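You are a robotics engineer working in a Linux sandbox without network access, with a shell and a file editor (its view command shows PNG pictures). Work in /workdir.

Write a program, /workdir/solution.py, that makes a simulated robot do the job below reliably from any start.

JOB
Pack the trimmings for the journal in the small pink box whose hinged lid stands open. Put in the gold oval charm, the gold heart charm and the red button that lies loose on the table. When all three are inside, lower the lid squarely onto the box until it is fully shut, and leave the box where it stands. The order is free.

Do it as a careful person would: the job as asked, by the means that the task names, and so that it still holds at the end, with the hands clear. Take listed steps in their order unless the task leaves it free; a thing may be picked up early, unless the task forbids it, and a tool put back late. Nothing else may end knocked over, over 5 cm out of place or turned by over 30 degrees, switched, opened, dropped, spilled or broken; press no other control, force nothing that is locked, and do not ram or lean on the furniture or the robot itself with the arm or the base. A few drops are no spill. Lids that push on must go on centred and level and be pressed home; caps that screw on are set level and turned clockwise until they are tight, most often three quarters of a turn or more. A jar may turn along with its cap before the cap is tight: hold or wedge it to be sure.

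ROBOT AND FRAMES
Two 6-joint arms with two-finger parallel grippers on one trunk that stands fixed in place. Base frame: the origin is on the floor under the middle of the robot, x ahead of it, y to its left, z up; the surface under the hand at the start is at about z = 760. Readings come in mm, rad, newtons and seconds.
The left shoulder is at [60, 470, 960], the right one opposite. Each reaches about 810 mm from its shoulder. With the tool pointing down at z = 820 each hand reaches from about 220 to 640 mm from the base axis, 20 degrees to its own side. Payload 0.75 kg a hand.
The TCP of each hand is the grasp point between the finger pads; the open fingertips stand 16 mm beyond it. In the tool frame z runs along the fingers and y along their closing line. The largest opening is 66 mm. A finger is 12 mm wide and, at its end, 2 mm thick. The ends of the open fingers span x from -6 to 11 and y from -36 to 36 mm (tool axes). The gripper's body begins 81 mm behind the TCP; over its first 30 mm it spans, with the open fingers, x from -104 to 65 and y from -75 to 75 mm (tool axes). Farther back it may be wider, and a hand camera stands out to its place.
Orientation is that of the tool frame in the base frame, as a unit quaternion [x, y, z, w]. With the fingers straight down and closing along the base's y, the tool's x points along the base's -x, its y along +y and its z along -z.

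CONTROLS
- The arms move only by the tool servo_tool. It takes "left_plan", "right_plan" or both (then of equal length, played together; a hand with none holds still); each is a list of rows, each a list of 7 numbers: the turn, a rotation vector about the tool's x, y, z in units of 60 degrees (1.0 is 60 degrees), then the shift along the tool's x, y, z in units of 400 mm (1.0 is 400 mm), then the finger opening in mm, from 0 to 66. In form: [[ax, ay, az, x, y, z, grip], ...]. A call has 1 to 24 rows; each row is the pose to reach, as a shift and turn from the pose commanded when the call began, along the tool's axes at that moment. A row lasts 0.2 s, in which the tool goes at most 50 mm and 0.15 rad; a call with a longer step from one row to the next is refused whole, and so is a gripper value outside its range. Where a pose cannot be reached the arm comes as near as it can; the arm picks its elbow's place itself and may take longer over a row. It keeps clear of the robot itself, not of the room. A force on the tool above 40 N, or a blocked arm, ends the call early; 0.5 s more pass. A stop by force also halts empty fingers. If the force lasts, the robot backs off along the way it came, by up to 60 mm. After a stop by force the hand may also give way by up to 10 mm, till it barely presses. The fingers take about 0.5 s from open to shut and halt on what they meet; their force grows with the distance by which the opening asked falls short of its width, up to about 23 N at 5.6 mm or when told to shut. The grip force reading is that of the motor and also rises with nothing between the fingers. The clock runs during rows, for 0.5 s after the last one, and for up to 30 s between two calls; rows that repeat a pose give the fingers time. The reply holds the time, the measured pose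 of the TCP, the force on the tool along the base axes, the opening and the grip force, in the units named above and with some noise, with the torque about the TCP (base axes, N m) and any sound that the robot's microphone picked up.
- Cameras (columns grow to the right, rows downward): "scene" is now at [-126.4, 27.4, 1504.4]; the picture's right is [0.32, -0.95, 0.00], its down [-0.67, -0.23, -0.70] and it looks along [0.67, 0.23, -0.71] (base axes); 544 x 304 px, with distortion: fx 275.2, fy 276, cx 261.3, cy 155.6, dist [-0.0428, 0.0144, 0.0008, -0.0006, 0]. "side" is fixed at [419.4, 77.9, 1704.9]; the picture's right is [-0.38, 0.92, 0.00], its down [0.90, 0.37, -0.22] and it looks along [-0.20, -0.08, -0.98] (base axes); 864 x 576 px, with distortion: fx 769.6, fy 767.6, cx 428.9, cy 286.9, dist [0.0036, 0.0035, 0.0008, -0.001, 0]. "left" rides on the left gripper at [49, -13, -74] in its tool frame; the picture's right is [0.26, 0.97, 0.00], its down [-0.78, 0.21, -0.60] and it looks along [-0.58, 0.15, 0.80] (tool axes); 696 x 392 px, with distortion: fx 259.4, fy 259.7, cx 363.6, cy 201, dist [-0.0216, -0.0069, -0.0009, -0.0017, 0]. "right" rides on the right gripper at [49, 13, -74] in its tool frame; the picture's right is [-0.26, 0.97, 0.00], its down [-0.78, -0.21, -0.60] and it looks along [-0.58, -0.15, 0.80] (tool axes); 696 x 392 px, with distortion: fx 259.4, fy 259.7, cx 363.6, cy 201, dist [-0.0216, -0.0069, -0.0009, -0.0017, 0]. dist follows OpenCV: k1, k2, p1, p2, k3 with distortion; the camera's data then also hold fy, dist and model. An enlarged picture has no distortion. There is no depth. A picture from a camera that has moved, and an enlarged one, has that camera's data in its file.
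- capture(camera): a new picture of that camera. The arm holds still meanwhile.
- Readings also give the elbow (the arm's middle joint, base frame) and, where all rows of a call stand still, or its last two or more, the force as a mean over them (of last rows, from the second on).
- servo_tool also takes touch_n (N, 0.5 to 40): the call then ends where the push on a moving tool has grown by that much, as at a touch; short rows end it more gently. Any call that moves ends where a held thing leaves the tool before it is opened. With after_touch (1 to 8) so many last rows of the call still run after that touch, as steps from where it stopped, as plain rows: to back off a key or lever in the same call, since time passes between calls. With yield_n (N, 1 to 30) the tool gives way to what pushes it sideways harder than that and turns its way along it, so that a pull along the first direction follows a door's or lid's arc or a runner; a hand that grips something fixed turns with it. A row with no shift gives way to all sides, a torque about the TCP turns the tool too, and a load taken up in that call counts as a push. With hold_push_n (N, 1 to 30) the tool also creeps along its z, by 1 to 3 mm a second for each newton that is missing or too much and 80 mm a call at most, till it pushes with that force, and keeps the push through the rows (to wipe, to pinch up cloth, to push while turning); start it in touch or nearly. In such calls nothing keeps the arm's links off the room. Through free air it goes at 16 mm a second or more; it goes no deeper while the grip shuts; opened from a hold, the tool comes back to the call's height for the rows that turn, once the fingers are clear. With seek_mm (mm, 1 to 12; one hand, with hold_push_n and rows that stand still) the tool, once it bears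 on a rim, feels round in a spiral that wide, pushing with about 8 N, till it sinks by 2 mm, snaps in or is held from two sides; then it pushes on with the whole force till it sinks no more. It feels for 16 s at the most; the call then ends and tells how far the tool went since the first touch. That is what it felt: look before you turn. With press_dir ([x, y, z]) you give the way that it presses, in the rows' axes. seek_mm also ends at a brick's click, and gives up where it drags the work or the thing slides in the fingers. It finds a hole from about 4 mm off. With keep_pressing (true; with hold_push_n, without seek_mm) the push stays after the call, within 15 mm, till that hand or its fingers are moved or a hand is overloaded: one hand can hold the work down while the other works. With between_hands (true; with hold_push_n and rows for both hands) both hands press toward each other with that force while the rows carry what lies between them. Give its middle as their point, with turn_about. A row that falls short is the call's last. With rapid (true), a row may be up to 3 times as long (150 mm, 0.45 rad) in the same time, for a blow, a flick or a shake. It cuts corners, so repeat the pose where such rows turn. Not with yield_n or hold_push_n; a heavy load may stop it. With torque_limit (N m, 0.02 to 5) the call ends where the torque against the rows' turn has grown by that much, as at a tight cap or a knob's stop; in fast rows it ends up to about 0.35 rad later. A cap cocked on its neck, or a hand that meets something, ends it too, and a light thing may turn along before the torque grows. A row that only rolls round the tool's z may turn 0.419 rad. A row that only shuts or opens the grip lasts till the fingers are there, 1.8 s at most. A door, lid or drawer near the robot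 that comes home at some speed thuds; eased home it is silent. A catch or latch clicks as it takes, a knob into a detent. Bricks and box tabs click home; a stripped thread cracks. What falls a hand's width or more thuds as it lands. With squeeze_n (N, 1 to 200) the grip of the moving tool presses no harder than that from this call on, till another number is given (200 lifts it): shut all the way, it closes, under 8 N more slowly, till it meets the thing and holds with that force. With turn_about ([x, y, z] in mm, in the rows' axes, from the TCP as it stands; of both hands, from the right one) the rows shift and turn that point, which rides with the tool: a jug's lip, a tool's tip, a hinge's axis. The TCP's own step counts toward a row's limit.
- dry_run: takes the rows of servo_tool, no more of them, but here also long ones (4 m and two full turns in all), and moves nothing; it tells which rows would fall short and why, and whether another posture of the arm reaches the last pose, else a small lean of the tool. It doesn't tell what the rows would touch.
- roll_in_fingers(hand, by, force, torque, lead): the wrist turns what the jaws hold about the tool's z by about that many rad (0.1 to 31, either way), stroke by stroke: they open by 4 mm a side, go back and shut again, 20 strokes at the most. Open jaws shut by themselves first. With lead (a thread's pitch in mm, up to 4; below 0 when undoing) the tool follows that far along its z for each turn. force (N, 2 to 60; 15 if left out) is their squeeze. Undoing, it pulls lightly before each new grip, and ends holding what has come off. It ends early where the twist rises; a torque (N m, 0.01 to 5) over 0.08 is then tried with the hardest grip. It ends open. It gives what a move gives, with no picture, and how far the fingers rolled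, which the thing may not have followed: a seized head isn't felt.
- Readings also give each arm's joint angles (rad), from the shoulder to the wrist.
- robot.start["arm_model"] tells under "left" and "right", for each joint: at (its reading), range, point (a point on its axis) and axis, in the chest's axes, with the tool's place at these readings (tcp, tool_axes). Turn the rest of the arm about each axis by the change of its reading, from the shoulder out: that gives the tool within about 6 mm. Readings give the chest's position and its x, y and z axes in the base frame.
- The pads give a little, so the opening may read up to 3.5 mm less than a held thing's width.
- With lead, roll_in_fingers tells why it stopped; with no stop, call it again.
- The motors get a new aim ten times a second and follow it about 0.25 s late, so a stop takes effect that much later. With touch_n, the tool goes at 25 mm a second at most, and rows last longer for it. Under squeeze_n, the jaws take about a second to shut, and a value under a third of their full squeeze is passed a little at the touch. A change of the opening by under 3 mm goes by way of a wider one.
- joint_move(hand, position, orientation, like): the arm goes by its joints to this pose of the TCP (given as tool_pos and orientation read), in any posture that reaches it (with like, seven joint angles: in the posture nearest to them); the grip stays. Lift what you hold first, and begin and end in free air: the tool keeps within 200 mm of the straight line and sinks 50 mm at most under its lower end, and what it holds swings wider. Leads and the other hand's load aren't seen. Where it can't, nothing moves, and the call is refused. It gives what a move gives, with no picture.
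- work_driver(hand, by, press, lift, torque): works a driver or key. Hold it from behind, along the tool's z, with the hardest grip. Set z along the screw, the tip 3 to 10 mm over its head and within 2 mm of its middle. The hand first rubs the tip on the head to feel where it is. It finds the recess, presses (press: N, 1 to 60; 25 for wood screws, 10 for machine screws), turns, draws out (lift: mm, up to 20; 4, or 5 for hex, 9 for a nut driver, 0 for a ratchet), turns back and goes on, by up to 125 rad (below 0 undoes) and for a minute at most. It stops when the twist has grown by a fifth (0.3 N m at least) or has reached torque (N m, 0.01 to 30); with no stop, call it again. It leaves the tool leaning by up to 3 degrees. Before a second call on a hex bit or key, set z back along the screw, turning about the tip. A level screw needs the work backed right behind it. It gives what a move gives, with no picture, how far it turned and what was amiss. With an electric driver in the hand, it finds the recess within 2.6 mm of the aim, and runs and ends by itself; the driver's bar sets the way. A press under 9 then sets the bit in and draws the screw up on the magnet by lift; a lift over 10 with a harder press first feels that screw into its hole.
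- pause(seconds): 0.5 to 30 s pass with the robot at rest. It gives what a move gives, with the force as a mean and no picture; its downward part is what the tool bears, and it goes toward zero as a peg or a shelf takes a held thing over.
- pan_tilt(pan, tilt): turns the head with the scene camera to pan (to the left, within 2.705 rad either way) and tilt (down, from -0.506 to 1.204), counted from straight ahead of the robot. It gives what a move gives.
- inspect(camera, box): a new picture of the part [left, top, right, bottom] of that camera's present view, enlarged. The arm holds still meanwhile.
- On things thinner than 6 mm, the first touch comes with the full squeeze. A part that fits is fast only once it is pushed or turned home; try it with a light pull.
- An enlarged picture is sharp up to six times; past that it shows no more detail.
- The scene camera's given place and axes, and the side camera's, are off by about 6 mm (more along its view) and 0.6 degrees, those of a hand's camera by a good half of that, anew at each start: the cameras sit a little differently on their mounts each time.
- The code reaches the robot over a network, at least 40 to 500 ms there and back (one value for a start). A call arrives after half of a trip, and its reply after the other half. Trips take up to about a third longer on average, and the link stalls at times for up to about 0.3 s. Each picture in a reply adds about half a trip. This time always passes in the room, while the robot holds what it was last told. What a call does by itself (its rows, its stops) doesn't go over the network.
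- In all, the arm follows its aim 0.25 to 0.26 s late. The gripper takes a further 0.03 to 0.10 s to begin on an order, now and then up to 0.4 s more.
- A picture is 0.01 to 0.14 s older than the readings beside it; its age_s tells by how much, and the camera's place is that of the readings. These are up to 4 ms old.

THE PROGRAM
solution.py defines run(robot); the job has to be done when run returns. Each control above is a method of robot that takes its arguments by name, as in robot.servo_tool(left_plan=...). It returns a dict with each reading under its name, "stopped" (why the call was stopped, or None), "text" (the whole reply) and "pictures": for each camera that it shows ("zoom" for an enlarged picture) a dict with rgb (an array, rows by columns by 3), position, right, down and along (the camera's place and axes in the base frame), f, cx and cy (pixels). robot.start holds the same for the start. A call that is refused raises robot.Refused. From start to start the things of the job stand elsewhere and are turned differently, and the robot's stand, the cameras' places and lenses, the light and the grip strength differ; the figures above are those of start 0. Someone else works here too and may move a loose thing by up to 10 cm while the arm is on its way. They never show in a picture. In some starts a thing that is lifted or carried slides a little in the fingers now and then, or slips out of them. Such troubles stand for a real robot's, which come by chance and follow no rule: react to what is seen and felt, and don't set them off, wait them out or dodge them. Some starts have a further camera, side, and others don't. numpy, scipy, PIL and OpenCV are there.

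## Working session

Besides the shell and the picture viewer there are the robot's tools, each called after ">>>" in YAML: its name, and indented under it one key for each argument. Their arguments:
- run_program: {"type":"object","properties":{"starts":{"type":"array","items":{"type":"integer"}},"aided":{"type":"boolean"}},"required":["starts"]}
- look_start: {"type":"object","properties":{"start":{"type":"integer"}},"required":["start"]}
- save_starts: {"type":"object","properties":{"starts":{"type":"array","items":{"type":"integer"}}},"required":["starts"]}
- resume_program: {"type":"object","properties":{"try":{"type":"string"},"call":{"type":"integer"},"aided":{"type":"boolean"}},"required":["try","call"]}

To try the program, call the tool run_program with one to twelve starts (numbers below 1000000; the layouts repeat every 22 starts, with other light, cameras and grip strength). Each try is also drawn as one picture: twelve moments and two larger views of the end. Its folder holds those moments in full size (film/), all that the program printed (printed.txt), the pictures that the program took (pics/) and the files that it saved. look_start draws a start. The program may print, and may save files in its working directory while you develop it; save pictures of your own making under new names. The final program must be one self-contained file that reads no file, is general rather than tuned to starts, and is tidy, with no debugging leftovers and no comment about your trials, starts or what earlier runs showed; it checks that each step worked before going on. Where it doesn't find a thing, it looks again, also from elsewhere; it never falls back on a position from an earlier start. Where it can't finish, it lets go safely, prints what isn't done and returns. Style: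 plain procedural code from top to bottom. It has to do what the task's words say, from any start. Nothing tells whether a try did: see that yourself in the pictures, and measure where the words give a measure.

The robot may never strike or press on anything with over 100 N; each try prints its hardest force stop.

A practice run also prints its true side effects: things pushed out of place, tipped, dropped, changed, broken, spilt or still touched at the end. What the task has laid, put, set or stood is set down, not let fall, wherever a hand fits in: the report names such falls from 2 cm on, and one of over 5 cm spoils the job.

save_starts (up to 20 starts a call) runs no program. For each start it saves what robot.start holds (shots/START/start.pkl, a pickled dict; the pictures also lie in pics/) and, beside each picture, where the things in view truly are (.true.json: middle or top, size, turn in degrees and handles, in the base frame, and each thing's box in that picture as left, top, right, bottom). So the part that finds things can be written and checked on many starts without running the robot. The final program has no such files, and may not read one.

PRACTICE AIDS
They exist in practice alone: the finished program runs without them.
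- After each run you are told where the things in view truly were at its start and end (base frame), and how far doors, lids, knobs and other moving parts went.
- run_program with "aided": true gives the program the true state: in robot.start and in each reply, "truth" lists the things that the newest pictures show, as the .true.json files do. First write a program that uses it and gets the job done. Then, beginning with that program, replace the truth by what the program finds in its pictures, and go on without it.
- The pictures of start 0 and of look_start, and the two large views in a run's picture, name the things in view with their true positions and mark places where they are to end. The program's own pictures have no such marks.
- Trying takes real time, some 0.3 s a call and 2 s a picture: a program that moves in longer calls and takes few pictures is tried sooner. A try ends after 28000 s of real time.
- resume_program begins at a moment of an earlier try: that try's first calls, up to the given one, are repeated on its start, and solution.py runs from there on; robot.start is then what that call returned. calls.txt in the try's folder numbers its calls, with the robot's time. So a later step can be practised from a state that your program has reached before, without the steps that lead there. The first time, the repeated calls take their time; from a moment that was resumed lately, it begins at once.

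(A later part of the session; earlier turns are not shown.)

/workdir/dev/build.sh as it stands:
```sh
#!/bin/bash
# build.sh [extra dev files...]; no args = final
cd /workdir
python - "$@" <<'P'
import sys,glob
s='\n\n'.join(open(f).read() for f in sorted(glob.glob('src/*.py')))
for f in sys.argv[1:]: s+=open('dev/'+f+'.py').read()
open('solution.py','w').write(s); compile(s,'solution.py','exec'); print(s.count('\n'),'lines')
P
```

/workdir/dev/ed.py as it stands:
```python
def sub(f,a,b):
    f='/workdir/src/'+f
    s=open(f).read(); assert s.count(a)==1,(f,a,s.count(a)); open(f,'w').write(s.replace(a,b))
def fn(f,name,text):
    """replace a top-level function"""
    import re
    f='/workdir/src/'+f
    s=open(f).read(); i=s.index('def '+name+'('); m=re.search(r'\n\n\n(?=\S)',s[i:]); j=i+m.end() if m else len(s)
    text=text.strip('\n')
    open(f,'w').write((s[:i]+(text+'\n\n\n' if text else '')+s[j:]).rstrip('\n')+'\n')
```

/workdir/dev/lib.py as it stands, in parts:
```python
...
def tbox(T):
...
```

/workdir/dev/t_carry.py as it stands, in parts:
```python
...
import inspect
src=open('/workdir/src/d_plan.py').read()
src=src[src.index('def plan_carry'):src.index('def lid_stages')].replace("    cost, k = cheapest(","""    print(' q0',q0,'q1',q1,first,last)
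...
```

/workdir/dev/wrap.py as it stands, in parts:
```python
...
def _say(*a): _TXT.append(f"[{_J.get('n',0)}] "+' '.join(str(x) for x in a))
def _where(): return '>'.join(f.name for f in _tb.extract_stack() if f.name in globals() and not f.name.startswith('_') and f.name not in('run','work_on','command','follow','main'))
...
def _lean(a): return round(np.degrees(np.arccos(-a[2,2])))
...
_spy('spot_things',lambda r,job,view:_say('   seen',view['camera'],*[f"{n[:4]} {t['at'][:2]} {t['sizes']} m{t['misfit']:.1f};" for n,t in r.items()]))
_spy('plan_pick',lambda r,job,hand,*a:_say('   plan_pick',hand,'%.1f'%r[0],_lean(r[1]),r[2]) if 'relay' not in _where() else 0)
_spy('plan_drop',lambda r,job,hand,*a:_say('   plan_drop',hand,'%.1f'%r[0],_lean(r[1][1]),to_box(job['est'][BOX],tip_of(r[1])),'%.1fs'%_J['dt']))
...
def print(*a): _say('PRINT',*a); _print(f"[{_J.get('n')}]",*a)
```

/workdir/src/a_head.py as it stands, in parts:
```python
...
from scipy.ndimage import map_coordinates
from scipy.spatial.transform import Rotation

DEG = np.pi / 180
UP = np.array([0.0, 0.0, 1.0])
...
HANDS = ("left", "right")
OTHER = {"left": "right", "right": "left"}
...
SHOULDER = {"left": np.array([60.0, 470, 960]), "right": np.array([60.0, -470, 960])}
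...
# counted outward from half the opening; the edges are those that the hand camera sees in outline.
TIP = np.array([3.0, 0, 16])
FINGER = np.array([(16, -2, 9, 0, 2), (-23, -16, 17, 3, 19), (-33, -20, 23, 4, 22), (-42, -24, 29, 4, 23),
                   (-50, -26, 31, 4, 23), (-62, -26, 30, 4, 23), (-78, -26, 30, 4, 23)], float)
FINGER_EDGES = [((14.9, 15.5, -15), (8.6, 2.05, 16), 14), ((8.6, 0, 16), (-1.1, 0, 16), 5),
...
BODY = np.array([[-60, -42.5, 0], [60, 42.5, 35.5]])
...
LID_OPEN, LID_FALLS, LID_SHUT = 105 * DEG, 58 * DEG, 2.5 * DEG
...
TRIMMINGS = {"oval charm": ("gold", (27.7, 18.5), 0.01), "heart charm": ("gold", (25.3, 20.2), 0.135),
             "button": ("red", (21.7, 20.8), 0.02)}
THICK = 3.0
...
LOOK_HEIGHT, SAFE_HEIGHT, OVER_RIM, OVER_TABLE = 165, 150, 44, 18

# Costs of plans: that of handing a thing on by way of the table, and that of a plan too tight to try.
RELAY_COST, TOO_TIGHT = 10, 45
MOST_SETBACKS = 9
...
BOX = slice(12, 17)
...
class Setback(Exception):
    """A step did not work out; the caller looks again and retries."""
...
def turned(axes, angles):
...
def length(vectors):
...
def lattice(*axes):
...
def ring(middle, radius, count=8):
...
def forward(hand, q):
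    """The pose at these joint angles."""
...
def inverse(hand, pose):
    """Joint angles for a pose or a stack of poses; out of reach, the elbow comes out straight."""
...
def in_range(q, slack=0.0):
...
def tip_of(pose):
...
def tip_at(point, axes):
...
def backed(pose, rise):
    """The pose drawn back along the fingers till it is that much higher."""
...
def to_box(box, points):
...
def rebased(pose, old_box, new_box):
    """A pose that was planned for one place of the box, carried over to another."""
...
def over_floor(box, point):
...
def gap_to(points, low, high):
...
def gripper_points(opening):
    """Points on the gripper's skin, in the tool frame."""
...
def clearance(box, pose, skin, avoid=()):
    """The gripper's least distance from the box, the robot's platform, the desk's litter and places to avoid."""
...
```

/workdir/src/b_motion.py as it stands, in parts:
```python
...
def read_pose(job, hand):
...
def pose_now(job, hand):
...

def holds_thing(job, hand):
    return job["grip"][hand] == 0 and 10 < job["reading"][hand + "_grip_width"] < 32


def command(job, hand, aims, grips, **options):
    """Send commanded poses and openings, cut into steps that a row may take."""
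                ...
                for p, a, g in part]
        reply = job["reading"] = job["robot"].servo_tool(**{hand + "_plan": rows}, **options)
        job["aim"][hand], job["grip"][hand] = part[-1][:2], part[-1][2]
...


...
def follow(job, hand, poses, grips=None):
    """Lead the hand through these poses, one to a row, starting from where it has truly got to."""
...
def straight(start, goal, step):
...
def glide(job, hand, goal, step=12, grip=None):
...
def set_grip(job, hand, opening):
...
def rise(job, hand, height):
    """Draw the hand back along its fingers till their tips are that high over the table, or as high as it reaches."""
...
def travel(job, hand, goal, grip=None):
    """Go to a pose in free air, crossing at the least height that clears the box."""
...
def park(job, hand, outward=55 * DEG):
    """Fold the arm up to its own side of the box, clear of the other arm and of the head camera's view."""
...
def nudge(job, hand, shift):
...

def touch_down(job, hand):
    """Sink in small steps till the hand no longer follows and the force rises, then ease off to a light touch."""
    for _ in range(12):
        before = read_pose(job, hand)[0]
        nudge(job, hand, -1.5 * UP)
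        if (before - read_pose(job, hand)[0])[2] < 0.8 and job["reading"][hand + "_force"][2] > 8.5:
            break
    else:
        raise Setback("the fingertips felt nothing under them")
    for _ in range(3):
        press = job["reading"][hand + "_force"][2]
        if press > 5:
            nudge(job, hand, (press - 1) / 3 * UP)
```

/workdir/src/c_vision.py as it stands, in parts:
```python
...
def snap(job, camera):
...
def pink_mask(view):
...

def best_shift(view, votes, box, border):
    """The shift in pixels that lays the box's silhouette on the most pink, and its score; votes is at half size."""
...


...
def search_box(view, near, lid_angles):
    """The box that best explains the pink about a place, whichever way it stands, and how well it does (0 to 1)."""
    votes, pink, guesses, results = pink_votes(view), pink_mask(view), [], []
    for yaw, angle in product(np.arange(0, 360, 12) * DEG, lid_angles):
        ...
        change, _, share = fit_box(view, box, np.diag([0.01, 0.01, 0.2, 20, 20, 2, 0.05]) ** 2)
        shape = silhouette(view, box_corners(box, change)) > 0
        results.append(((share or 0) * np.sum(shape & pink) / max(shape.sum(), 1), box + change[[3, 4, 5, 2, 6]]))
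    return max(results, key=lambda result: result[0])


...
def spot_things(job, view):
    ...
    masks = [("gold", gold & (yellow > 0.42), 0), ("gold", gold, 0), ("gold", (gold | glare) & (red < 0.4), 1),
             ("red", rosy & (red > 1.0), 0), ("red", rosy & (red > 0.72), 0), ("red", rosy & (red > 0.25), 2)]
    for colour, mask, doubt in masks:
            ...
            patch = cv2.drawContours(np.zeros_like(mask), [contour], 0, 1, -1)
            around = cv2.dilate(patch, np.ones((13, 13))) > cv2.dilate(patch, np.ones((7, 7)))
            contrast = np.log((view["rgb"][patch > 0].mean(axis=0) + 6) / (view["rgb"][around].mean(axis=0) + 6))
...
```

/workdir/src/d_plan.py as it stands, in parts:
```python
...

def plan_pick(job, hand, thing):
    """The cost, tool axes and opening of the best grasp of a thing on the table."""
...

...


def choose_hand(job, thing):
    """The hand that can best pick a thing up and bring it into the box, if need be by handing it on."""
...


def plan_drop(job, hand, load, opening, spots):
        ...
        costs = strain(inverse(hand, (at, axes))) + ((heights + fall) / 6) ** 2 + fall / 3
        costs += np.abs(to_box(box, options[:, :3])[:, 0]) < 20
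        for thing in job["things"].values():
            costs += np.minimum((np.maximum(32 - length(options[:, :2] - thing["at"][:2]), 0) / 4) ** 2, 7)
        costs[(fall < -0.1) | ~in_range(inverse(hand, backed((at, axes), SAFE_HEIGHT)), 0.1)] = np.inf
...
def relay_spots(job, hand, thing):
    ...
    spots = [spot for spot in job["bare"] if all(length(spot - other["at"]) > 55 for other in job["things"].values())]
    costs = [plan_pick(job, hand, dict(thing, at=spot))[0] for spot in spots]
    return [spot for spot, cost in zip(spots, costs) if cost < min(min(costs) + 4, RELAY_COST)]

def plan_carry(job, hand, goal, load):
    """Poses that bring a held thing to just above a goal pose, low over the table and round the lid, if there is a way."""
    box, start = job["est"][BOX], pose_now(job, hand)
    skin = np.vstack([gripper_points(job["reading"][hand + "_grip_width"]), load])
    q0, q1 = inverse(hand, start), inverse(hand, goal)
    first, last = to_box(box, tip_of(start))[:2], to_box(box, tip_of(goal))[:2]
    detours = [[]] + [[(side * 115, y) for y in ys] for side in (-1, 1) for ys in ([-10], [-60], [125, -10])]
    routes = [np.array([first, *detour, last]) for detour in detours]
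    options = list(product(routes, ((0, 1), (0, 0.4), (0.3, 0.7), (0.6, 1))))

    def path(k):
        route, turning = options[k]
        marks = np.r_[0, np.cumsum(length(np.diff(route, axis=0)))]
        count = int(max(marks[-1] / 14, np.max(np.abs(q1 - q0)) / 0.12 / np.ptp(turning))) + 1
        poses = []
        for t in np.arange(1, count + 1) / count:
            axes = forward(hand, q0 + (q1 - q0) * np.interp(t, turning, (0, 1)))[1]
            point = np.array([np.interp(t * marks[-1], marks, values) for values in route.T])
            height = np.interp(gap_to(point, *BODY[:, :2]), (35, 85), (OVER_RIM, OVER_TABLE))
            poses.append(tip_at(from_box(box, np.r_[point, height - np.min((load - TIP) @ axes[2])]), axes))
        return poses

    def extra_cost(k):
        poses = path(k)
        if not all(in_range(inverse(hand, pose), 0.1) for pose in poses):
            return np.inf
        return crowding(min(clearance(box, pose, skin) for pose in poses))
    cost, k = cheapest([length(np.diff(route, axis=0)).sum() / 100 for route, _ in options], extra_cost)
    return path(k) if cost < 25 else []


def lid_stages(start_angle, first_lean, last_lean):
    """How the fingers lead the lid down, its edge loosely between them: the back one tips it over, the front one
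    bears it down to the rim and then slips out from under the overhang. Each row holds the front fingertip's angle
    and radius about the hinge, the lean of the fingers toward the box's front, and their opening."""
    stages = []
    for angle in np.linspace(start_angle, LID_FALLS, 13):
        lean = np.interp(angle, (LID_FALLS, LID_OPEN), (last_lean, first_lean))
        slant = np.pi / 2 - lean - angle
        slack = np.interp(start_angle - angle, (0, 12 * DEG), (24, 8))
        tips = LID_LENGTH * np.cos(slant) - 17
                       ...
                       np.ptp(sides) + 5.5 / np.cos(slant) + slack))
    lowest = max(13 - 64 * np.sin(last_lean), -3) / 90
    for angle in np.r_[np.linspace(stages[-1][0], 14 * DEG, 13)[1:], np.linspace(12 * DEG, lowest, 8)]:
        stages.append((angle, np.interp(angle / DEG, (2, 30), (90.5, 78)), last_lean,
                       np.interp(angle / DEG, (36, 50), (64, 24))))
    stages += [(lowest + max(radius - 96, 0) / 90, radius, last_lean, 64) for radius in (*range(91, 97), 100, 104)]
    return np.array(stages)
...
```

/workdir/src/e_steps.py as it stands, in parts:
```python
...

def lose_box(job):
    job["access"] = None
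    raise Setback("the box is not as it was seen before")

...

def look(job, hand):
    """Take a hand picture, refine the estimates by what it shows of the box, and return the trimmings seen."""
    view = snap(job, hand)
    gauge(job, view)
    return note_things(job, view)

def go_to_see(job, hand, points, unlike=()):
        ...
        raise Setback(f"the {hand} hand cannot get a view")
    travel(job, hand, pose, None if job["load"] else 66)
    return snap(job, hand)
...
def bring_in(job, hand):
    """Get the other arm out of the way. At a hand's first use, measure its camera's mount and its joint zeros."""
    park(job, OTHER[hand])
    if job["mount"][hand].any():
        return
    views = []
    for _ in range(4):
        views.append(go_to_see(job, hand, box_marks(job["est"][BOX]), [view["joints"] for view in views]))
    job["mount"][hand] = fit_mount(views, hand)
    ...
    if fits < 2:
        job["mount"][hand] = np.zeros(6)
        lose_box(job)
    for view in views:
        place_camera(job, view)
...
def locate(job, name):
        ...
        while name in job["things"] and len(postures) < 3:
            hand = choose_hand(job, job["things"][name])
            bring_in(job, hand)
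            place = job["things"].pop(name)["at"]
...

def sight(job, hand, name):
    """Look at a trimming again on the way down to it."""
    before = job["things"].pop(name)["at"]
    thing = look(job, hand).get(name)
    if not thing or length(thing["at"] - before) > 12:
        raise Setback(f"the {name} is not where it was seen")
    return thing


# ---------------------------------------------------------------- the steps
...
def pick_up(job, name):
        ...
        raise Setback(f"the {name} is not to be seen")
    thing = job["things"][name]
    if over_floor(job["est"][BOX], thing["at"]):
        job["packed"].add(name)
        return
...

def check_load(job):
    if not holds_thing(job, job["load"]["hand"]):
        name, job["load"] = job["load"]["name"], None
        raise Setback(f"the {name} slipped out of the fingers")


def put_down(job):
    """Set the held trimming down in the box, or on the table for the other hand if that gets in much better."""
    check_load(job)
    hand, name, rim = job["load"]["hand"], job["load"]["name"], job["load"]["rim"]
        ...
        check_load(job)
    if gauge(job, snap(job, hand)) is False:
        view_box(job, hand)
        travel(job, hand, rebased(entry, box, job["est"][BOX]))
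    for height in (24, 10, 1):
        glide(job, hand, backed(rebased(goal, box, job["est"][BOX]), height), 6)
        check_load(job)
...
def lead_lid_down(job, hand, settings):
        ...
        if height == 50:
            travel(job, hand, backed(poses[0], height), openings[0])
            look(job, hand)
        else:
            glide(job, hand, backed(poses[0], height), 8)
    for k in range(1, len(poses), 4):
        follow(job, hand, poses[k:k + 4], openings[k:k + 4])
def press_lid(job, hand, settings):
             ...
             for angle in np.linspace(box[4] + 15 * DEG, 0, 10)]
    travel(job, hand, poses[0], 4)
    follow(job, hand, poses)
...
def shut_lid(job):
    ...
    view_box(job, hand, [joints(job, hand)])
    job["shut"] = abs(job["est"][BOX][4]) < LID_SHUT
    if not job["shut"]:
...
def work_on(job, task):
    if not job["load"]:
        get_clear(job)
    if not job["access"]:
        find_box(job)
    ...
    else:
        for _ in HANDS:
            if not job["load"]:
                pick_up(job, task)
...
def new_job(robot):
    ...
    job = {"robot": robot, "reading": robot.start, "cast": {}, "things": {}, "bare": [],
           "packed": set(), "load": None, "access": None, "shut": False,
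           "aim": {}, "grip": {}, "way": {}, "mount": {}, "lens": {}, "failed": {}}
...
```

View /workdir/dev/m.png

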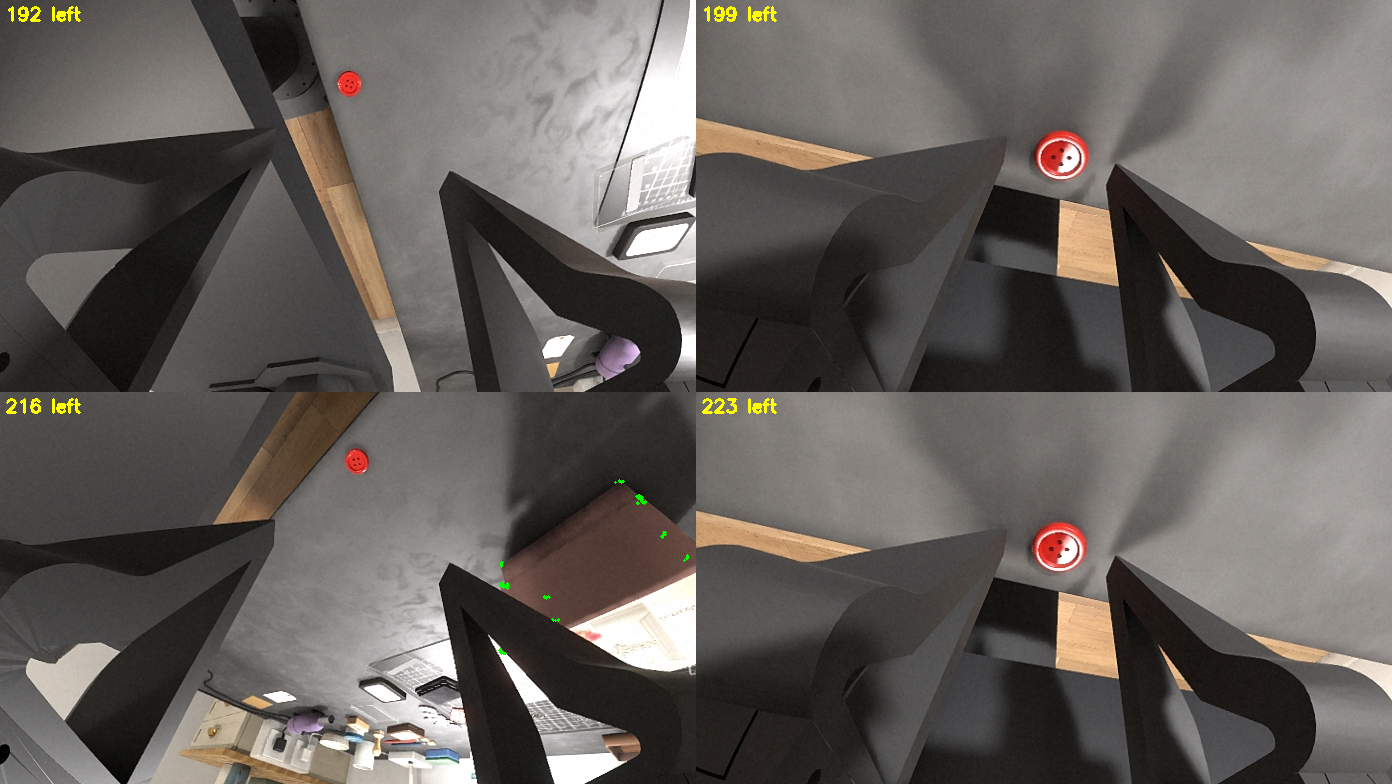

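```bash
cd /workdir && cp -r src /tmp/src_008 && python - <<'E'
import sys; sys.path.insert(0,'/workdir/dev')
from ed import *
sub('b_motion.py','def command(job, hand, aims, grips, **options):','def command(job, hand, aims, grips):')
sub('b_motion.py','servo_tool(**{hand + "_plan": rows}, **options)','servo_tool(**{hand + "_plan": rows})')
sub('a_head.py','from scipy.spatial.transform','from scipy.sparse.csgraph import dijkstra\nfrom scipy.spatial.transform')
sub('a_head.py','''# Costs of plans: that of handing a thing on by way of the table, and that of a plan too tight to try.
RELAY_COST, TOO_TIGHT = 10, 45''','''# Costs of plans: of sliding a thing out first, of handing it on by way of the table, and of a plan too tight to try.
SLIDE_COST, RELAY_COST, TOO_TIGHT = 10, 10, 45''')
fn('b_motion.py','touch_down','''
def touch_down(job, hand):
    """Sink in small steps till the hand no longer follows and the force rises, then ease off to a light touch."""
    floor, friction = read_pose(job, hand)[0][2] - 18, 0
    for _ in range(20):
        before = read_pose(job, hand)[0][2]
        nudge(job, hand, (-1.5 if upward_force(job, hand) > 2 else -3) * UP)
        height = read_pose(job, hand)[0][2]
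        if before - height > 0.8:
            friction = min(upward_force(job, hand), 9)
        elif upward_force(job, hand) > max(friction + 2, 8.5):
            for _ in range(3):
                if upward_force(job, hand) > 5:
                    nudge(job, hand, (upward_force(job, hand) - 1) / 3 * UP)
            return
        if height < floor:
            break
    raise Setback("the fingertips felt nothing under them")
''')
sub('b_motion.py','def holds_thing(job, hand):','''def upward_force(job, hand):
    return job["reading"][hand + "_force"][2]


def holds_thing(job, hand):''')
# vision
sub('c_vision.py','''def best_shift(view''','''def pink_share(view, corners):
    """How much of the box's silhouette is pink."""
    shape = silhouette(view, corners) * view["free"]
    return np.sum(shape * pink_mask(view)) / max(shape.sum(), 1)


def best_shift(view''')
sub('c_vision.py','votes, pink, guesses, results = pink_votes(view), pink_mask(view), [], []','votes, guesses, results = pink_votes(view), [], []')
sub('c_vision.py','''        shape = silhouette(view, box_corners(box, change)) > 0
        results.append(((share or 0) * np.sum(shape & pink) / max(shape.sum(), 1), box''','''        results.append(((share or 0) * pink_share(view, box_corners(box, change)), box''')
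sub('c_vision.py','''("red", rosy & (red > 0.25), 2)]''','''("red", rosy & (red > 0.25), 2),
             ("red", rosy & (red > 0.25) & ~of_box | glare, 1)]''')
sub('c_vision.py','''            around = cv2.dilate(patch''','''            if colour == "red" and np.mean((rosy & (red > 0.25))[patch > 0]) < 0.25:
                continue
            around = cv2.dilate(patch''')
# planning
fn('d_plan.py','plan_pick','''
def other_places(job, thing):
    return [other["at"] for other in job["things"].values() if length(other["at"] - thing["at"]) > 15]


def plan_pick(job, hand, thing):
    """The cost, tool axes and opening of the best way down to a thing on the table, and whether it only allows to
    slide the thing out: fingers that lean much get no hold of so thin an edge."""
    box, avoid = job["est"][BOX], other_places(job, thing)
    options = np.vstack([lattice(range(0, 360, 10), range(-20, 21, 5), (20, 10), [False]),
                         lattice(range(0, 360, 20), range(-56, 57, 8), [20], [True])])
    axes, slides = turned("ZY", (options[:, :2] + [0, 180]) * DEG), options[:, 3] > 0
    at, widths, skews = grasps(job, thing, axes)
    openings = np.round(widths + options[:, 2])
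    q = inverse(hand, (at, axes))
    pinching = (options[:, 1] / 10) ** 2 + (skews / 3) ** 2 + (widths - widths.min()) / 2 + (20 - options[:, 2]) / 2
    costs = strain(q) + 3 * likeness(q, job["failed"][hand])
    costs += np.where(slides, SLIDE_COST + (options[:, 1] / 25) ** 2, pinching)
    costs[~in_range(inverse(hand, backed((at, axes), SAFE_HEIGHT)), 0.1)] = np.inf

    def extra_cost(k):
        poses = [backed((at[k], axes[k]), height) for height in (0, 25, 50, 80, 120)]
        skins = [gripper_points(TIPS_TOGETHER if slides[k] else openings[k])] + [gripper_points(openings[k])] * 4
        gap = min(clearance(box, pose, skin, avoid) for pose, skin in zip(poses, skins))
        return crowding(gap) + 20 * max(hidden(job, hand, pose, ring(thing["at"], 14)) for pose in poses[:4])
    cost, k = cheapest(costs, extra_cost)
    return cost, axes[k], openings[k], slides[k]


def fetch_cost(job, hand, thing):
    """The cost for that hand to pick a thing up and bring it into the box, if need be by handing it on."""
    if over_floor(job["est"][BOX], thing["at"]):
        return job["access"][hand]
    return plan_pick(job, hand, thing)[0] + min(job["access"][hand], RELAY_COST + job["access"][OTHER[hand]])


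def plan_slide(job, hand, thing, pose):
    """The shift by which fingertips that rest on a thing best draw it out to where it can be picked up."""
    skin = np.vstack([gripper_points(TIPS_TOGETHER), (ring(thing["at"], 12) - pose[0]) @ pose[1]])
    shifts = np.vstack([ring(0, 50, 12), ring(0, 90, 12)])
    costs = strain(inverse(hand, (pose[0] + shifts, pose[1]))) + length(shifts) / 40
    costs += [min([60] + [length(thing["at"] + shift - spot) for spot in job["bare"]]) / 15 for shift in shifts]

    def extra_cost(k):
        gap = min(clearance(job["est"][BOX], (pose[0] + shifts[k] * t, pose[1]), skin, other_places(job, thing))
                  for t in np.linspace(0.2, 1, 5))
        if gap < 1:
            return np.inf
        return crowding(gap) + min(fetch_cost(job, taker, dict(thing, at=thing["at"] + shifts[k])) for taker in HANDS)
    cost, k = cheapest(costs, extra_cost)
    if cost == np.inf:
        raise Setback("there is no room to slide the trimming out")
    return shifts[k]
''')
fn('d_plan.py','choose_hand','')
sub('a_head.py','TIP = np.array([3.0, 0, 16])\n','TIP = np.array([3.0, 0, 16])\nTIPS_TOGETHER = 4\n')
fn('d_plan.py','plan_carry','''
def plan_carry(job, hand, goal, load):
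    """Poses that bring a held thing to a goal pose, low over the table and round the lid, if there is such a way.
    It is the shortest one through scattered waypoints; a leg is checked once it is part of the best way so far."""
    box = job["est"][BOX]
    skin = np.vstack([gripper_points(round(job["reading"][hand + "_grip_width"])), load])

    def carried(point, axes):
        height = np.interp(gap_to(to_box(box, point)[:2], *BODY[:, :2]), (35, 85), (OVER_RIM, OVER_TABLE))
        return tip_at(np.r_[point[:2], box[2] + height - np.min((load - TIP) @ axes[2])], axes)

    def room(pose):
        return clearance(box, pose, skin) if in_range(inverse(hand, pose), 0.1) else -np.inf

    draws = np.random.default_rng(0).uniform(-1, 1, (600, 6)) * [210, 210, 0, 28, 28, 180]
    stops = [carried(box[:3] + draw[:3], leaning(draw[3:])) for draw in draws]
    stops = [pose_now(job, hand), goal] + [pose for pose in stops if room(pose) > 7][:150]
    tips, q = np.array([tip_of(pose) for pose in stops]), np.array([inverse(hand, pose) for pose in stops])
    rows = np.ceil(np.maximum(length(tips[:, None] - tips) / 14, np.abs(q[:, None] - q).max(axis=2) / 0.12))

    @cache
    def leg(i, j):
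        poses, least = [], np.clip(min(room(stops[i]), room(stops[j])) - 2, 0, 6.5)
        for t in np.arange(1, rows[i, j] + 1) / rows[i, j]:
            poses.append(carried(tips[i] + (tips[j] - tips[i]) * t, forward(hand, q[i] + (q[j] - q[i]) * t)[1]))
            if room(poses[-1]) < least:
                return []
        return poses

    costs = rows + 3
    for _ in range(1500):
        onward = dijkstra(costs.T, indices=1, return_predecessors=True)[1]
        path, i = [], 0
        while onward[i] >= 0 and leg(i, onward[i]):
            path, i = path + leg(i, onward[i]), onward[i]
        if onward[i] < 0:
            return path
        costs[i, onward[i]] = np.inf
    return []
''')
sub('d_plan.py','''        costs += np.abs(to_box(box, options[:, :3])[:, 0]) < 20
''','''        costs += np.maximum(28 - np.abs(to_box(box, options[:, :3])[:, 0]), 0) / 7 * (len(job["packed"]) < 2)
''')
sub('d_plan.py','/ 4) ** 2, 7)','/ 4) ** 2, 10)')
sub('d_plan.py','''    lowest = max(13 - 64 * np.sin(last_lean), -3) / 90
    for angle in np.r_[np.linspace(stages[-1][0], 14 * DEG, 13)[1:], np.linspace(12 * DEG, lowest, 8)]:
        stages.append((angle, np.interp(angle / DEG, (2, 30), (90.5, 78)), last_lean,
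                       np.interp(angle / DEG, (36, 50), (64, 24))))
    stages += [(lowest + max(radius - 96, 0) / 90, radius, last_lean, 64) for radius in (*range(91, 97), 100, 104)]''','''    lowest = max(11 - 64 * np.sin(last_lean), -14) / 90
    for angle in np.r_[np.linspace(stages[-1][0], 8 * DEG, 17)[1:], np.linspace(7 * DEG, lowest, 20)]:
        stages.append((angle, np.interp(angle / DEG, (-9, -3, 2, 30), (91.5, 90, 90, 78)), last_lean,
                       np.interp(angle / DEG, (36, 50), (64, 24))))
    stages += [(lowest, radius, last_lean, 64) for radius in (*range(92, 98), 100, 104)]''')
# steps
sub('e_steps.py','''    job["access"] = None
    raise Setback("the box is not as it was seen before")''','''    job["access"], job["gauged"] = None, set()
    job["things"] = {name: thing for name, thing in job["things"].items() if name not in job["packed"]}
    raise Setback("the box is not as it was seen before")''')
fn('e_steps.py','look','''
def track_box(job, view):
    """Refine the estimates by what a hand view shows of the box, and notice if it has been moved."""
    before = job["est"][BOX].copy()
    if gauge(job, view) is not False:
        return
    if gauge(job, view, loose=True):
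        if length(box_corners(job["est"][BOX]) - box_corners(before)).max() > 15:
            lose_box(job)
    elif pink_share(view, box_corners(before)) < 0.8:
        lose_box(job)


def look(job, hand):
    """Take a hand picture, keep track of the box by it, and return the trimmings seen."""
    view = snap(job, hand)
    track_box(job, view)
    return note_things(job, view)
''')
sub('e_steps.py','''At a hand's first use, measure its camera's mount and its joint zeros."""
    park(job, OTHER[hand])
    if job["mount"][hand].any():''','''Where the box is new to a hand, measure its camera's mount and gauge it."""
    park(job, OTHER[hand])
    if hand in job["gauged"]:''')
sub('e_steps.py','''        job["mount"][hand] = np.zeros(6)
        lose_box(job)
''','''        lose_box(job)
    job["gauged"].add(hand)
''')
sub('e_steps.py','"packed": set(), "load"','"packed": set(), "gauged": set(), "load"')
sub('e_steps.py','''            hand = choose_hand(job, job["things"][name])
''','''            thing = job["things"][name]
            hand = min(HANDS, key=lambda hand: (fetch_cost(job, hand, thing), length(thing["at"] - SHOULDER[hand])))
''')
sub('e_steps.py','''            gauge(job, view)
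            if name in note''','''            track_box(job, view)
            if name in note''')
fn('e_steps.py','sight','''
def sight(job, hand, name):
    """Look at a trimming again on the way down to it."""
    before = job["things"][name]["at"]
    thing = look(job, hand).get(name)
    if not thing or length(thing["at"] - before) > 12:
        raise Setback(f"the {name} is not where it was seen")
    return thing
''')
fn('e_steps.py','pick_up','''
def slide_out(job, hand, name, axes):
    """Put the fingertips on a trimming that lies awkwardly and draw it out into the open."""
    thing = sight(job, hand, name)
    top = grasp_pose(job, thing, axes)[0] + THICK * UP, axes
    shift = plan_slide(job, hand, thing, top)
    set_grip(job, hand, TIPS_TOGETHER)
    for height in (9, 3):
        glide(job, hand, backed(top, height), 8)
    touch_down(job, hand)
    job["things"][name] = dict(thing, at=thing["at"] + shift)
    pressed = pose_now(job, hand)[0] - 3 * UP
    path = straight((pressed, axes), (pressed + shift, axes), 5)
    for k in range(0, len(path), 4):
        follow(job, hand, path[k:k + 4])
    rise(job, hand, 40)


def pinch_up(job, hand, name, axes):
    for height in (8, 3):
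        glide(job, hand, backed(grasp_pose(job, sight(job, hand, name), axes), height), 8)
    touch_down(job, hand)
    thing = sight(job, hand, name)
    aside, off_centre, _ = (grasp_pose(job, thing, axes)[0] - pose_now(job, hand)[0]) * [1, 1, 0] @ axes
    if abs(aside) > 4 or abs(off_centre) > 8:
        raise Setback(f"the fingers came down beside the {name}")
    set_grip(job, hand, 0)
    if not holds_thing(job, hand):
        raise Setback(f"the fingers missed the {name}")
    job["load"] = {"hand": hand, "name": name, "thing": job["things"].pop(name), "rim": ring(0, 14) @ axes + TIP}
    rise(job, hand, OVER_TABLE)


def pick_up(job, name):
    hand = locate(job, name)
    if not hand:
        raise Setback(f"the {name} is not to be seen")
    thing = job["things"][name]
    if over_floor(job["est"][BOX], thing["at"]):
        job["packed"].add(name)
        return
    cost, axes, opening, slides = plan_pick(job, hand, thing)
    if cost > TOO_TIGHT + SLIDE_COST:
        raise Setback(f"there is no room to get at the {name}")
    travel(job, hand, backed(grasp_pose(job, thing, axes), 70), opening)
    glide(job, hand, backed(grasp_pose(job, sight(job, hand, name), axes), 28), 8)
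    if slides:
        slide_out(job, hand, name, axes)
    else:
        pinch_up(job, hand, name, axes)
''')
fn('e_steps.py','check_load','''
def check_load(job):
    """If the held trimming is gone, it is first sought under the hand."""
    load = job["load"]
    if not holds_thing(job, load["hand"]):
        below = np.r_[tip_of(pose_now(job, load["hand"]))[:2], job["est"][BOX][2]]
        job["things"][load["name"]], job["load"] = dict(load["thing"], at=below), None
        raise Setback(f"the {load['name']} slipped out of the fingers")
''')
sub('e_steps.py','''    if gauge(job, snap(job, hand)) is False:
        view_box(job, hand)
        travel(job, hand, rebased(entry, box, job["est"][BOX]))
    for height in (24, 10, 1):
''','''    look(job, hand)
    for height in (24, 10, 1):
''')
sub('e_steps.py','''            travel(job, hand, backed(poses[0], height), openings[0])
            look(job, hand)
        else:
            glide(job, hand, backed(poses[0], height), 8)
''','''            travel(job, hand, backed(poses[0], height), openings[0])
        else:
            glide(job, hand, backed(poses[0], height), 8)
        look(job, hand)
''')
sub('e_steps.py','travel(job, hand, poses[0], 4)','travel(job, hand, poses[0], TIPS_TOGETHER)')
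sub('e_steps.py','job["shut"] = abs(job["est"][BOX][4]) < LID_SHUT','job["shut"] = job["est"][BOX][4] < LID_SHUT')
sub('e_steps.py','''    if not job["load"]:
        get_clear(job)
    if not job["access"]:''','''    if not (job["load"] and job["access"]):
        get_clear(job)
    if not job["access"]:''')
sub('e_steps.py','        for _ in HANDS:\n            if not job["load"]:','        for _ in range(4):\n            if not job["load"]:')
sub('e_steps.py','travel(job, hand, pose, None if job["load"] else 66)','travel(job, hand, pose, 66)')
E
cat > dev/t_plan.py <<'E'
from lib import *
def fake(t):
    a=np.linspace(0,2*np.pi,60);o=np.c_[np.cos(a),np.sin(a)]*np.array(t['size'][:2])/2
    return {'at':np.array(t['centre']),'outline':o@turned('z',t['yaw']*DEG)[:2,:2].T}
def lean(a): return round(np.degrees(np.arccos(-a[2,2])))
class R: pass
def setpose(job,h,p,g):
    job['reading']=dict(job['reading']);job['reading'].update({h+'_tool_pos':p[0],h+'_orientation':Rotation.from_matrix(p[1]).as_quat(),h+'_grip_width':g})
def mk(n):
    s,T=load(n);r=R();r.start=s;job=new_job(r);job['est'][BOX]=box=tbox(T)
    job['access']={h:plan_drop(job,h,ring(TIP,14),32,floor_spots(box))[0] for h in HANDS}
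    job['things']={k:fake(T[k]) for k in TRIMMINGS if k in T}
    job['bare']=[p for p in np.vstack([ring(box[:3],115,12),ring(box[:3],150,12)]) if 255<p[0]<470]
    return job,box
def simulate(job,name):
    o='';box=job['est'][BOX]
    for _ in range(4):
        t=job['things'][name];t0=time.time()
        h=min(HANDS,key=lambda h:fetch_cost(job,h,t));c,a,op,sl=plan_pick(job,h,t)
        o+=f' {h[0]}{c:.0f}/{lean(a)}'
        if c>55: return o+' FAIL'
        p=grasp_pose(job,t,a)
        if sl:
            try: d=plan_slide(job,h,t,p)
            except Setback: return o+' NOSLIDE'
            o+=f'S{np.int32(to_box(box,t["at"])[:2])}>{np.int32(to_box(box,t["at"]+d)[:2])}({time.time()-t0:.0f}s)';job['things'][name]=dict(t,at=t['at']+d);continue
        job['things'].pop(name);rim=ring(0,14)@a+TIP;setpose(job,h,backed(p,18),20)
        c,g=plan_drop(job,h,rim,30,floor_spots(box))
        if c>RELAY_COST+job['access'][OTHER[h]] and job['access'][OTHER[h]]<job['access'][h]:
            sp=relay_spots(job,OTHER[h],t)
            if sp: c,g=min((c,g),plan_drop(job,h,rim,30,sp),key=lambda x:x[0])
        t0=time.time();P=plan_carry(job,h,backed(g,40),rim)
        o+=f' d{c:.0f}/{lean(g[1])}{np.int32(to_box(box,tip_of(g))[:2])} c{len(P)}({time.time()-t0:.0f}s)'
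        job['things'][name]=dict(t,at=np.r_[tip_of(g)[:2],762])
        if over_floor(box,tip_of(g)): job['packed'].add(name);return o
    return o+' LOOP'
if __name__=='__main__':
  for n in map(int,sys.argv[1:]):
    job,box=mk(n)
    print(n,' |'.join(simulate(job,k) for k in list(job['things'])),'| lid %.1f'%min(plan_lid(job,h)[0] for h in HANDS),flush=True)
E
export OMP_NUM_THREADS=1; (python dev/t_plan.py $(seq 0 10) > /tmp/a.txt 2>&1 & python dev/t_plan.py $(seq 11 21) > /tmp/b.txt 2>&1; wait); cat /tmp/a.txt /tmp/b.txt
```

```text
0  l0/0 d11/33[-31 -11] c20(0s) | r0/0 d3/19[14  4] c15(0s) | r0/0 d6/19[-8 14] c17(0s) | lid 0.9
1  l9/20 d3/20[14 11] c35(1s) | r0/0 d2/27[-23   8] c19(0s) | r0/0 d9/15[ -2 -12] c15(0s) | lid 0.0
2  l0/0 d3/17[-12   2] c19(0s) | r11/20 d2/23[21  8] c24(0s) | r0/0 d12/22[-33 -16] c7(0s) | lid 0.4
3  l0/0 d6/12[-6  7] c23(0s) | r0/5 d3/28[24 10] c19(0s) | r0/0 d13/25[-15  11] c7(0s) | lid 1.6
4  l0/0 d8/9[-16  -9] c17(0s) | r0/0 d15/29[ 14 -15] c21(0s) | r0/0 d0/0[-149    0] c10(0s) l1/10 d15/2[-14 -12] c14(0s) | lid 2.3
5  l0/0 d3/33[-27   8] c17(0s) | r0/0 d4/22[11  9] c20(0s) | r0/0 d12/19[6 5] c13(0s) | lid 1.7
6  l0/0 d13/36[-25  -4] c24(0s) | r0/0 d6/38[30  7] c15(0s) | r0/0 d9/27[ 2 14] c17(0s) | lid 3.1
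7  l3/10 d3/17[-13   8] c18(0s) | r0/0 d2/23[20  7] c13(0s) | r0/0 d12/17[17  6] c15(0s) | lid 0.0
8  l0/0 d3/15[15  2] c21(0s) | r0/0 d3/34[-26   6] c19(0s) | r2/15 d0/10[143 -29] c6(0s) l0/0 d11/13[7 5] c13(0s) | lid 0.6
9  l1/5 d4/34[-128   14] c29(0s) r1/0 d3/23[14  5] c27(0s) | r0/0 d11/19[-25  13] c11(0s) | r0/0 d7/9[ -8 -11] c20(0s) | lid 1.0
10  l0/0 d3/34[-26  10] c15(0s) | l9/20 d15/33[-27   4] c32(1s) | l4/20 d6/18[ 3 13] c38(1s) | lid 2.3
11  l0/0 d7/34[-27   0] c23(0s) | r0/0 d3/17[13  1] c19(0s) | r0/0 d8/20[-7 15] c15(0s) | lid 0.0
12  l13/32S[-3 94]>[ 21 181](13s) l0/0 d3/17[13 10] c26(0s) | r0/0 d14/18[21  1] c31(0s) | r0/0 d3/16[-14   0] c15(0s) | lid 1.6
13  l0/0 d3/17[14  5] c19(0s) | r0/0 d9/9[-13 -13] c27(0s) | r0/0 d0/10[ 99 -52] c30(0s) l0/0 d3/24[-19  13] c15(0s) | lid 0.6
14  l14/32S[10 91]>[ 34 178](12s) l0/0 d6/24[28 -7] c28(1s) | r0/0 d3/15[-13   2] c14(0s) | r1/0 d4/17[11 14] c27(0s) | lid 0.8
15  l12/32S[-62  98]>[-135   46](7s) l0/5 d3/15[12  0] c15(0s) | r0/0 d3/32[-24   8] c15(0s) | r0/0 d13/30[-18   9] c22(0s) | lid 0.0
16  l10/20 d3/16[-12   7] c25(0s) | r0/0 d0/0[ 71 -86] c15(0s) l0/0 d2/21[19  4] c17(0s) | r0/0 d13/22[-18   5] c29(0s) | lid 0.2
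17  r1/0 d3/15[-13   7] c14(0s) | r0/5 d3/28[24 10] c37(1s) | r7/20 d6/4[  6 -13] c22(0s) | lid 0.0
18  l0/0 d3/16[-13   0] c15(0s) | r0/0 d4/23[18  9] c23(0s) | r0/0 d11/20[-17   9] c14(0s) | lid 0.6
19  l11/20 d2/28[23  8] c33(0s) | r0/0 d3/28[-21  11] c17(0s) | r0/0 d5/13[-1 -5] c9(0s) | lid 1.6
20  l0/0 d8/8[ 6 -7] c20(0s) | r0/0 d4/30[25 13] c15(0s) | r0/0 d3/21[-10  13] c13(0s) | lid 0.7
21  l12/32S[53 89]>[140  67](12s) l1/5 d3/17[-13   2] c38(0s) | r0/0 d0/2[-120  101] c11(0s) l8/20 d11/39[-32  21] c43(1s) | l4/15 d5/13[10 14] c39(1s) | lid 0.9
```

```bash
cd /workdir && python - <<'E'
import sys; sys.path.insert(0,'/workdir/dev')
from ed import *
sub('a_head.py','SLIDE_COST, RELAY_COST, TOO_TIGHT = 10, 10, 45','SLIDE_COST, RELAY_COST, TOO_TIGHT = 5, 10, 45')
sub('d_plan.py','SLIDE_COST + (options[:, 1] / 25) ** 2','SLIDE_COST * (1 + 2 * job["slides"]) + (options[:, 1] / 25) ** 2')
sub('d_plan.py','0) / 7 * (len(job["packed"]) < 2)','0) / 3 * (len(job["packed"]) < 2)')
sub('d_plan.py','costs = [plan_pick(job, hand, dict(thing, at=spot))[0] for spot in spots]','costs = [plan_pick(dict(job, slides=1), hand, dict(thing, at=spot))[0] for spot in spots]')
sub('e_steps.py','''    shift = plan_slide(''','''    job["slides"] += 1
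    shift = plan_slide(''')
sub('e_steps.py','''    else:
        for _ in range(4):''','''    else:
        job["slides"] = 0
        for _ in range(4):''')
sub('e_steps.py','"shut": False,','"slides": 0, "shut": False,')
s=open('dev/t_plan.py').read()
s=s.replace("o='';box","job['slides']=0;o='';box").replace("            try: d=","            job['slides']+=1\n            try: d=")
open('dev/t_plan.py','w').write(s)
s=open('dev/wrap.py').read()
s=s.replace("_lean(r[1]),r[2]) if 'relay' not in _where() else 0)","_lean(r[1]),r[2],'SLIDE'*int(r[3])) if 'relay' not in _where() and 'plan_slide' not in _where() else 0)\n_spy('plan_slide',lambda r,*a:_say('   plan_slide',r,'%.1fs'%_J['dt']))")
open('dev/wrap.py','w').write(s)
E
export OMP_NUM_THREADS=1; (python dev/t_plan.py $(seq 0 10) > /tmp/a.txt 2>&1 & python dev/t_plan.py $(seq 11 21) > /tmp/b.txt 2>&1; wait); cat /tmp/a.txt /tmp/b.txt; dev/build.sh wrap
```

```text
0  l0/0 d11/33[-31 -11] c20(0s) | r0/0 d3/28[26  9] c15(0s) | r0/0 d2/17[-2  6] c10(0s) | lid 0.9
1  l7/24S[-25 110]>[ -4 156](7s) l0/5 d4/23[23  7] c29(1s) | r0/0 d3/34[-27   6] c18(0s) | r0/0 d6/15[-2 -4] c14(0s) | lid 0.0
2  l0/0 d3/28[24  8] c19(0s) | r7/32S[86 75]>[136  72](7s) r1/5 d4/20[-21   4] c34(0s) | l0/0 d10/19[ 0 13] c7(0s) | lid 0.4
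3  l0/0 d10/12[-6  7] c23(0s) | r0/5 d4/28[25 13] c18(0s) | r0/0 d13/25[-15  11] c7(0s) | lid 1.6
4  l0/0 d10/9[-16  -9] c17(0s) | r0/0 d18/29[ 14 -15] c21(0s) | r0/0 d0/0[-149    0] c10(0s) l1/10 d15/2[-14 -12] c14(0s) | lid 2.3
5  l0/0 d3/33[-27   8] c17(0s) | r0/0 d3/31[26 10] c13(0s) | r0/0 d4/17[0 0] c13(0s) | lid 1.7
6  l0/0 d13/36[-25  -4] c24(0s) | r0/0 d6/38[30  7] c15(0s) | r0/0 d9/27[ 2 14] c17(0s) | lid 3.1
7  l3/10 d3/35[27  6] c16(0s) | r0/0 d3/31[-25  13] c20(0s) | r0/0 d2/14[-2 -2] c15(0s) | lid 0.0
8  l0/0 d3/31[-25  13] c8(0s) | r0/0 d16/22[3 6] c18(0s) | r2/15 d17/21[ 1 -1] c19(0s) | lid 0.6
9  l1/5 d4/34[-128   14] c29(0s) r1/0 d3/29[25  9] c11(0s) | r0/0 d11/19[-28  12] c10(0s) | r0/0 d5/19[0 1] c12(0s) | lid 1.0
10  l0/0 d4/34[-26  10] c15(0s) | l7/24S[-53 109]>[-21 147](10s) l1/5 d14/36[-29  10] c32(0s) | l4/20 d6/20[2 4] c38(1s) | lid 2.3
11  l0/0 d7/34[-27   0] c23(0s) | r0/0 d3/30[26 10] c10(0s) | r0/0 d3/15[ 0 10] c16(0s) | lid 0.0
12  l8/32S[-3 94]>[ 21 181](12s) l0/0 d3/30[26  5] c23(0s) | r0/0 d7/19[-13   5] c16(0s) | r0/0 d12/17[-6  6] c15(0s) | lid 1.6
13  l0/0 d4/25[-23   7] c29(0s) | r0/0 d14/6[ 10 -15] c27(0s) | r0/0 d0/10[ 99 -52] c30(0s) l0/0 d2/20[17 12] c13(0s) | lid 0.6
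14  l9/32S[10 91]>[ 34 178](12s) l0/0 d6/24[28 -7] c28(1s) | r0/0 d4/27[-22  12] c14(0s) | r1/0 d2/15[ 7 12] c27(0s) | lid 0.8
15  l7/32S[-62  98]>[-135   46](7s) l0/5 d3/27[-23   5] c14(0s) | r0/0 d13/32[-26   5] c15(0s) | r0/0 d8/19[ 2 -7] c23(0s) | lid 0.0
16  l7/24S[-80 102]>[-140   36](3s) l0/0 d4/26[24  9] c20(0s) | r0/0 d4/26[-23   9] c21(0s) | r0/0 d6/15[ 0 -4] c12(0s) | lid 0.2
17  r1/0 d3/32[27  9] c26(0s) | r0/5 d6/13[-15   2] c32(1s) | r7/20 d11/18[ 3 16] c35(1s) | lid 0.0
18  l0/0 d3/27[23  5] c16(0s) | r0/0 d3/28[-24   7] c10(0s) | r0/0 d8/18[ 0 13] c13(0s) | lid 0.6
19  l6/24S[-76 112]>[-126  119](8s) l0/0 d3/34[27  6] c41(0s) | r0/0 d4/27[-26   6] c17(0s) | r0/0 d3/14[ 0 -1] c8(0s) | lid 1.6
20  l0/0 d10/8[ 9 -8] c20(0s) | r0/0 d5/30[25 13] c15(0s) | r0/0 d2/19[-12  10] c13(0s) | lid 0.7
21  l7/32S[53 89]>[140  67](11s) l1/5 d3/30[-26  10] c18(0s) | l8/32S[-192  104]>[-144  118](0s) l6/15 d8/13[11  5] c41(1s) | l4/15 d11/14[5 3] c36(1s) | lid 0.9
1427 lines
```

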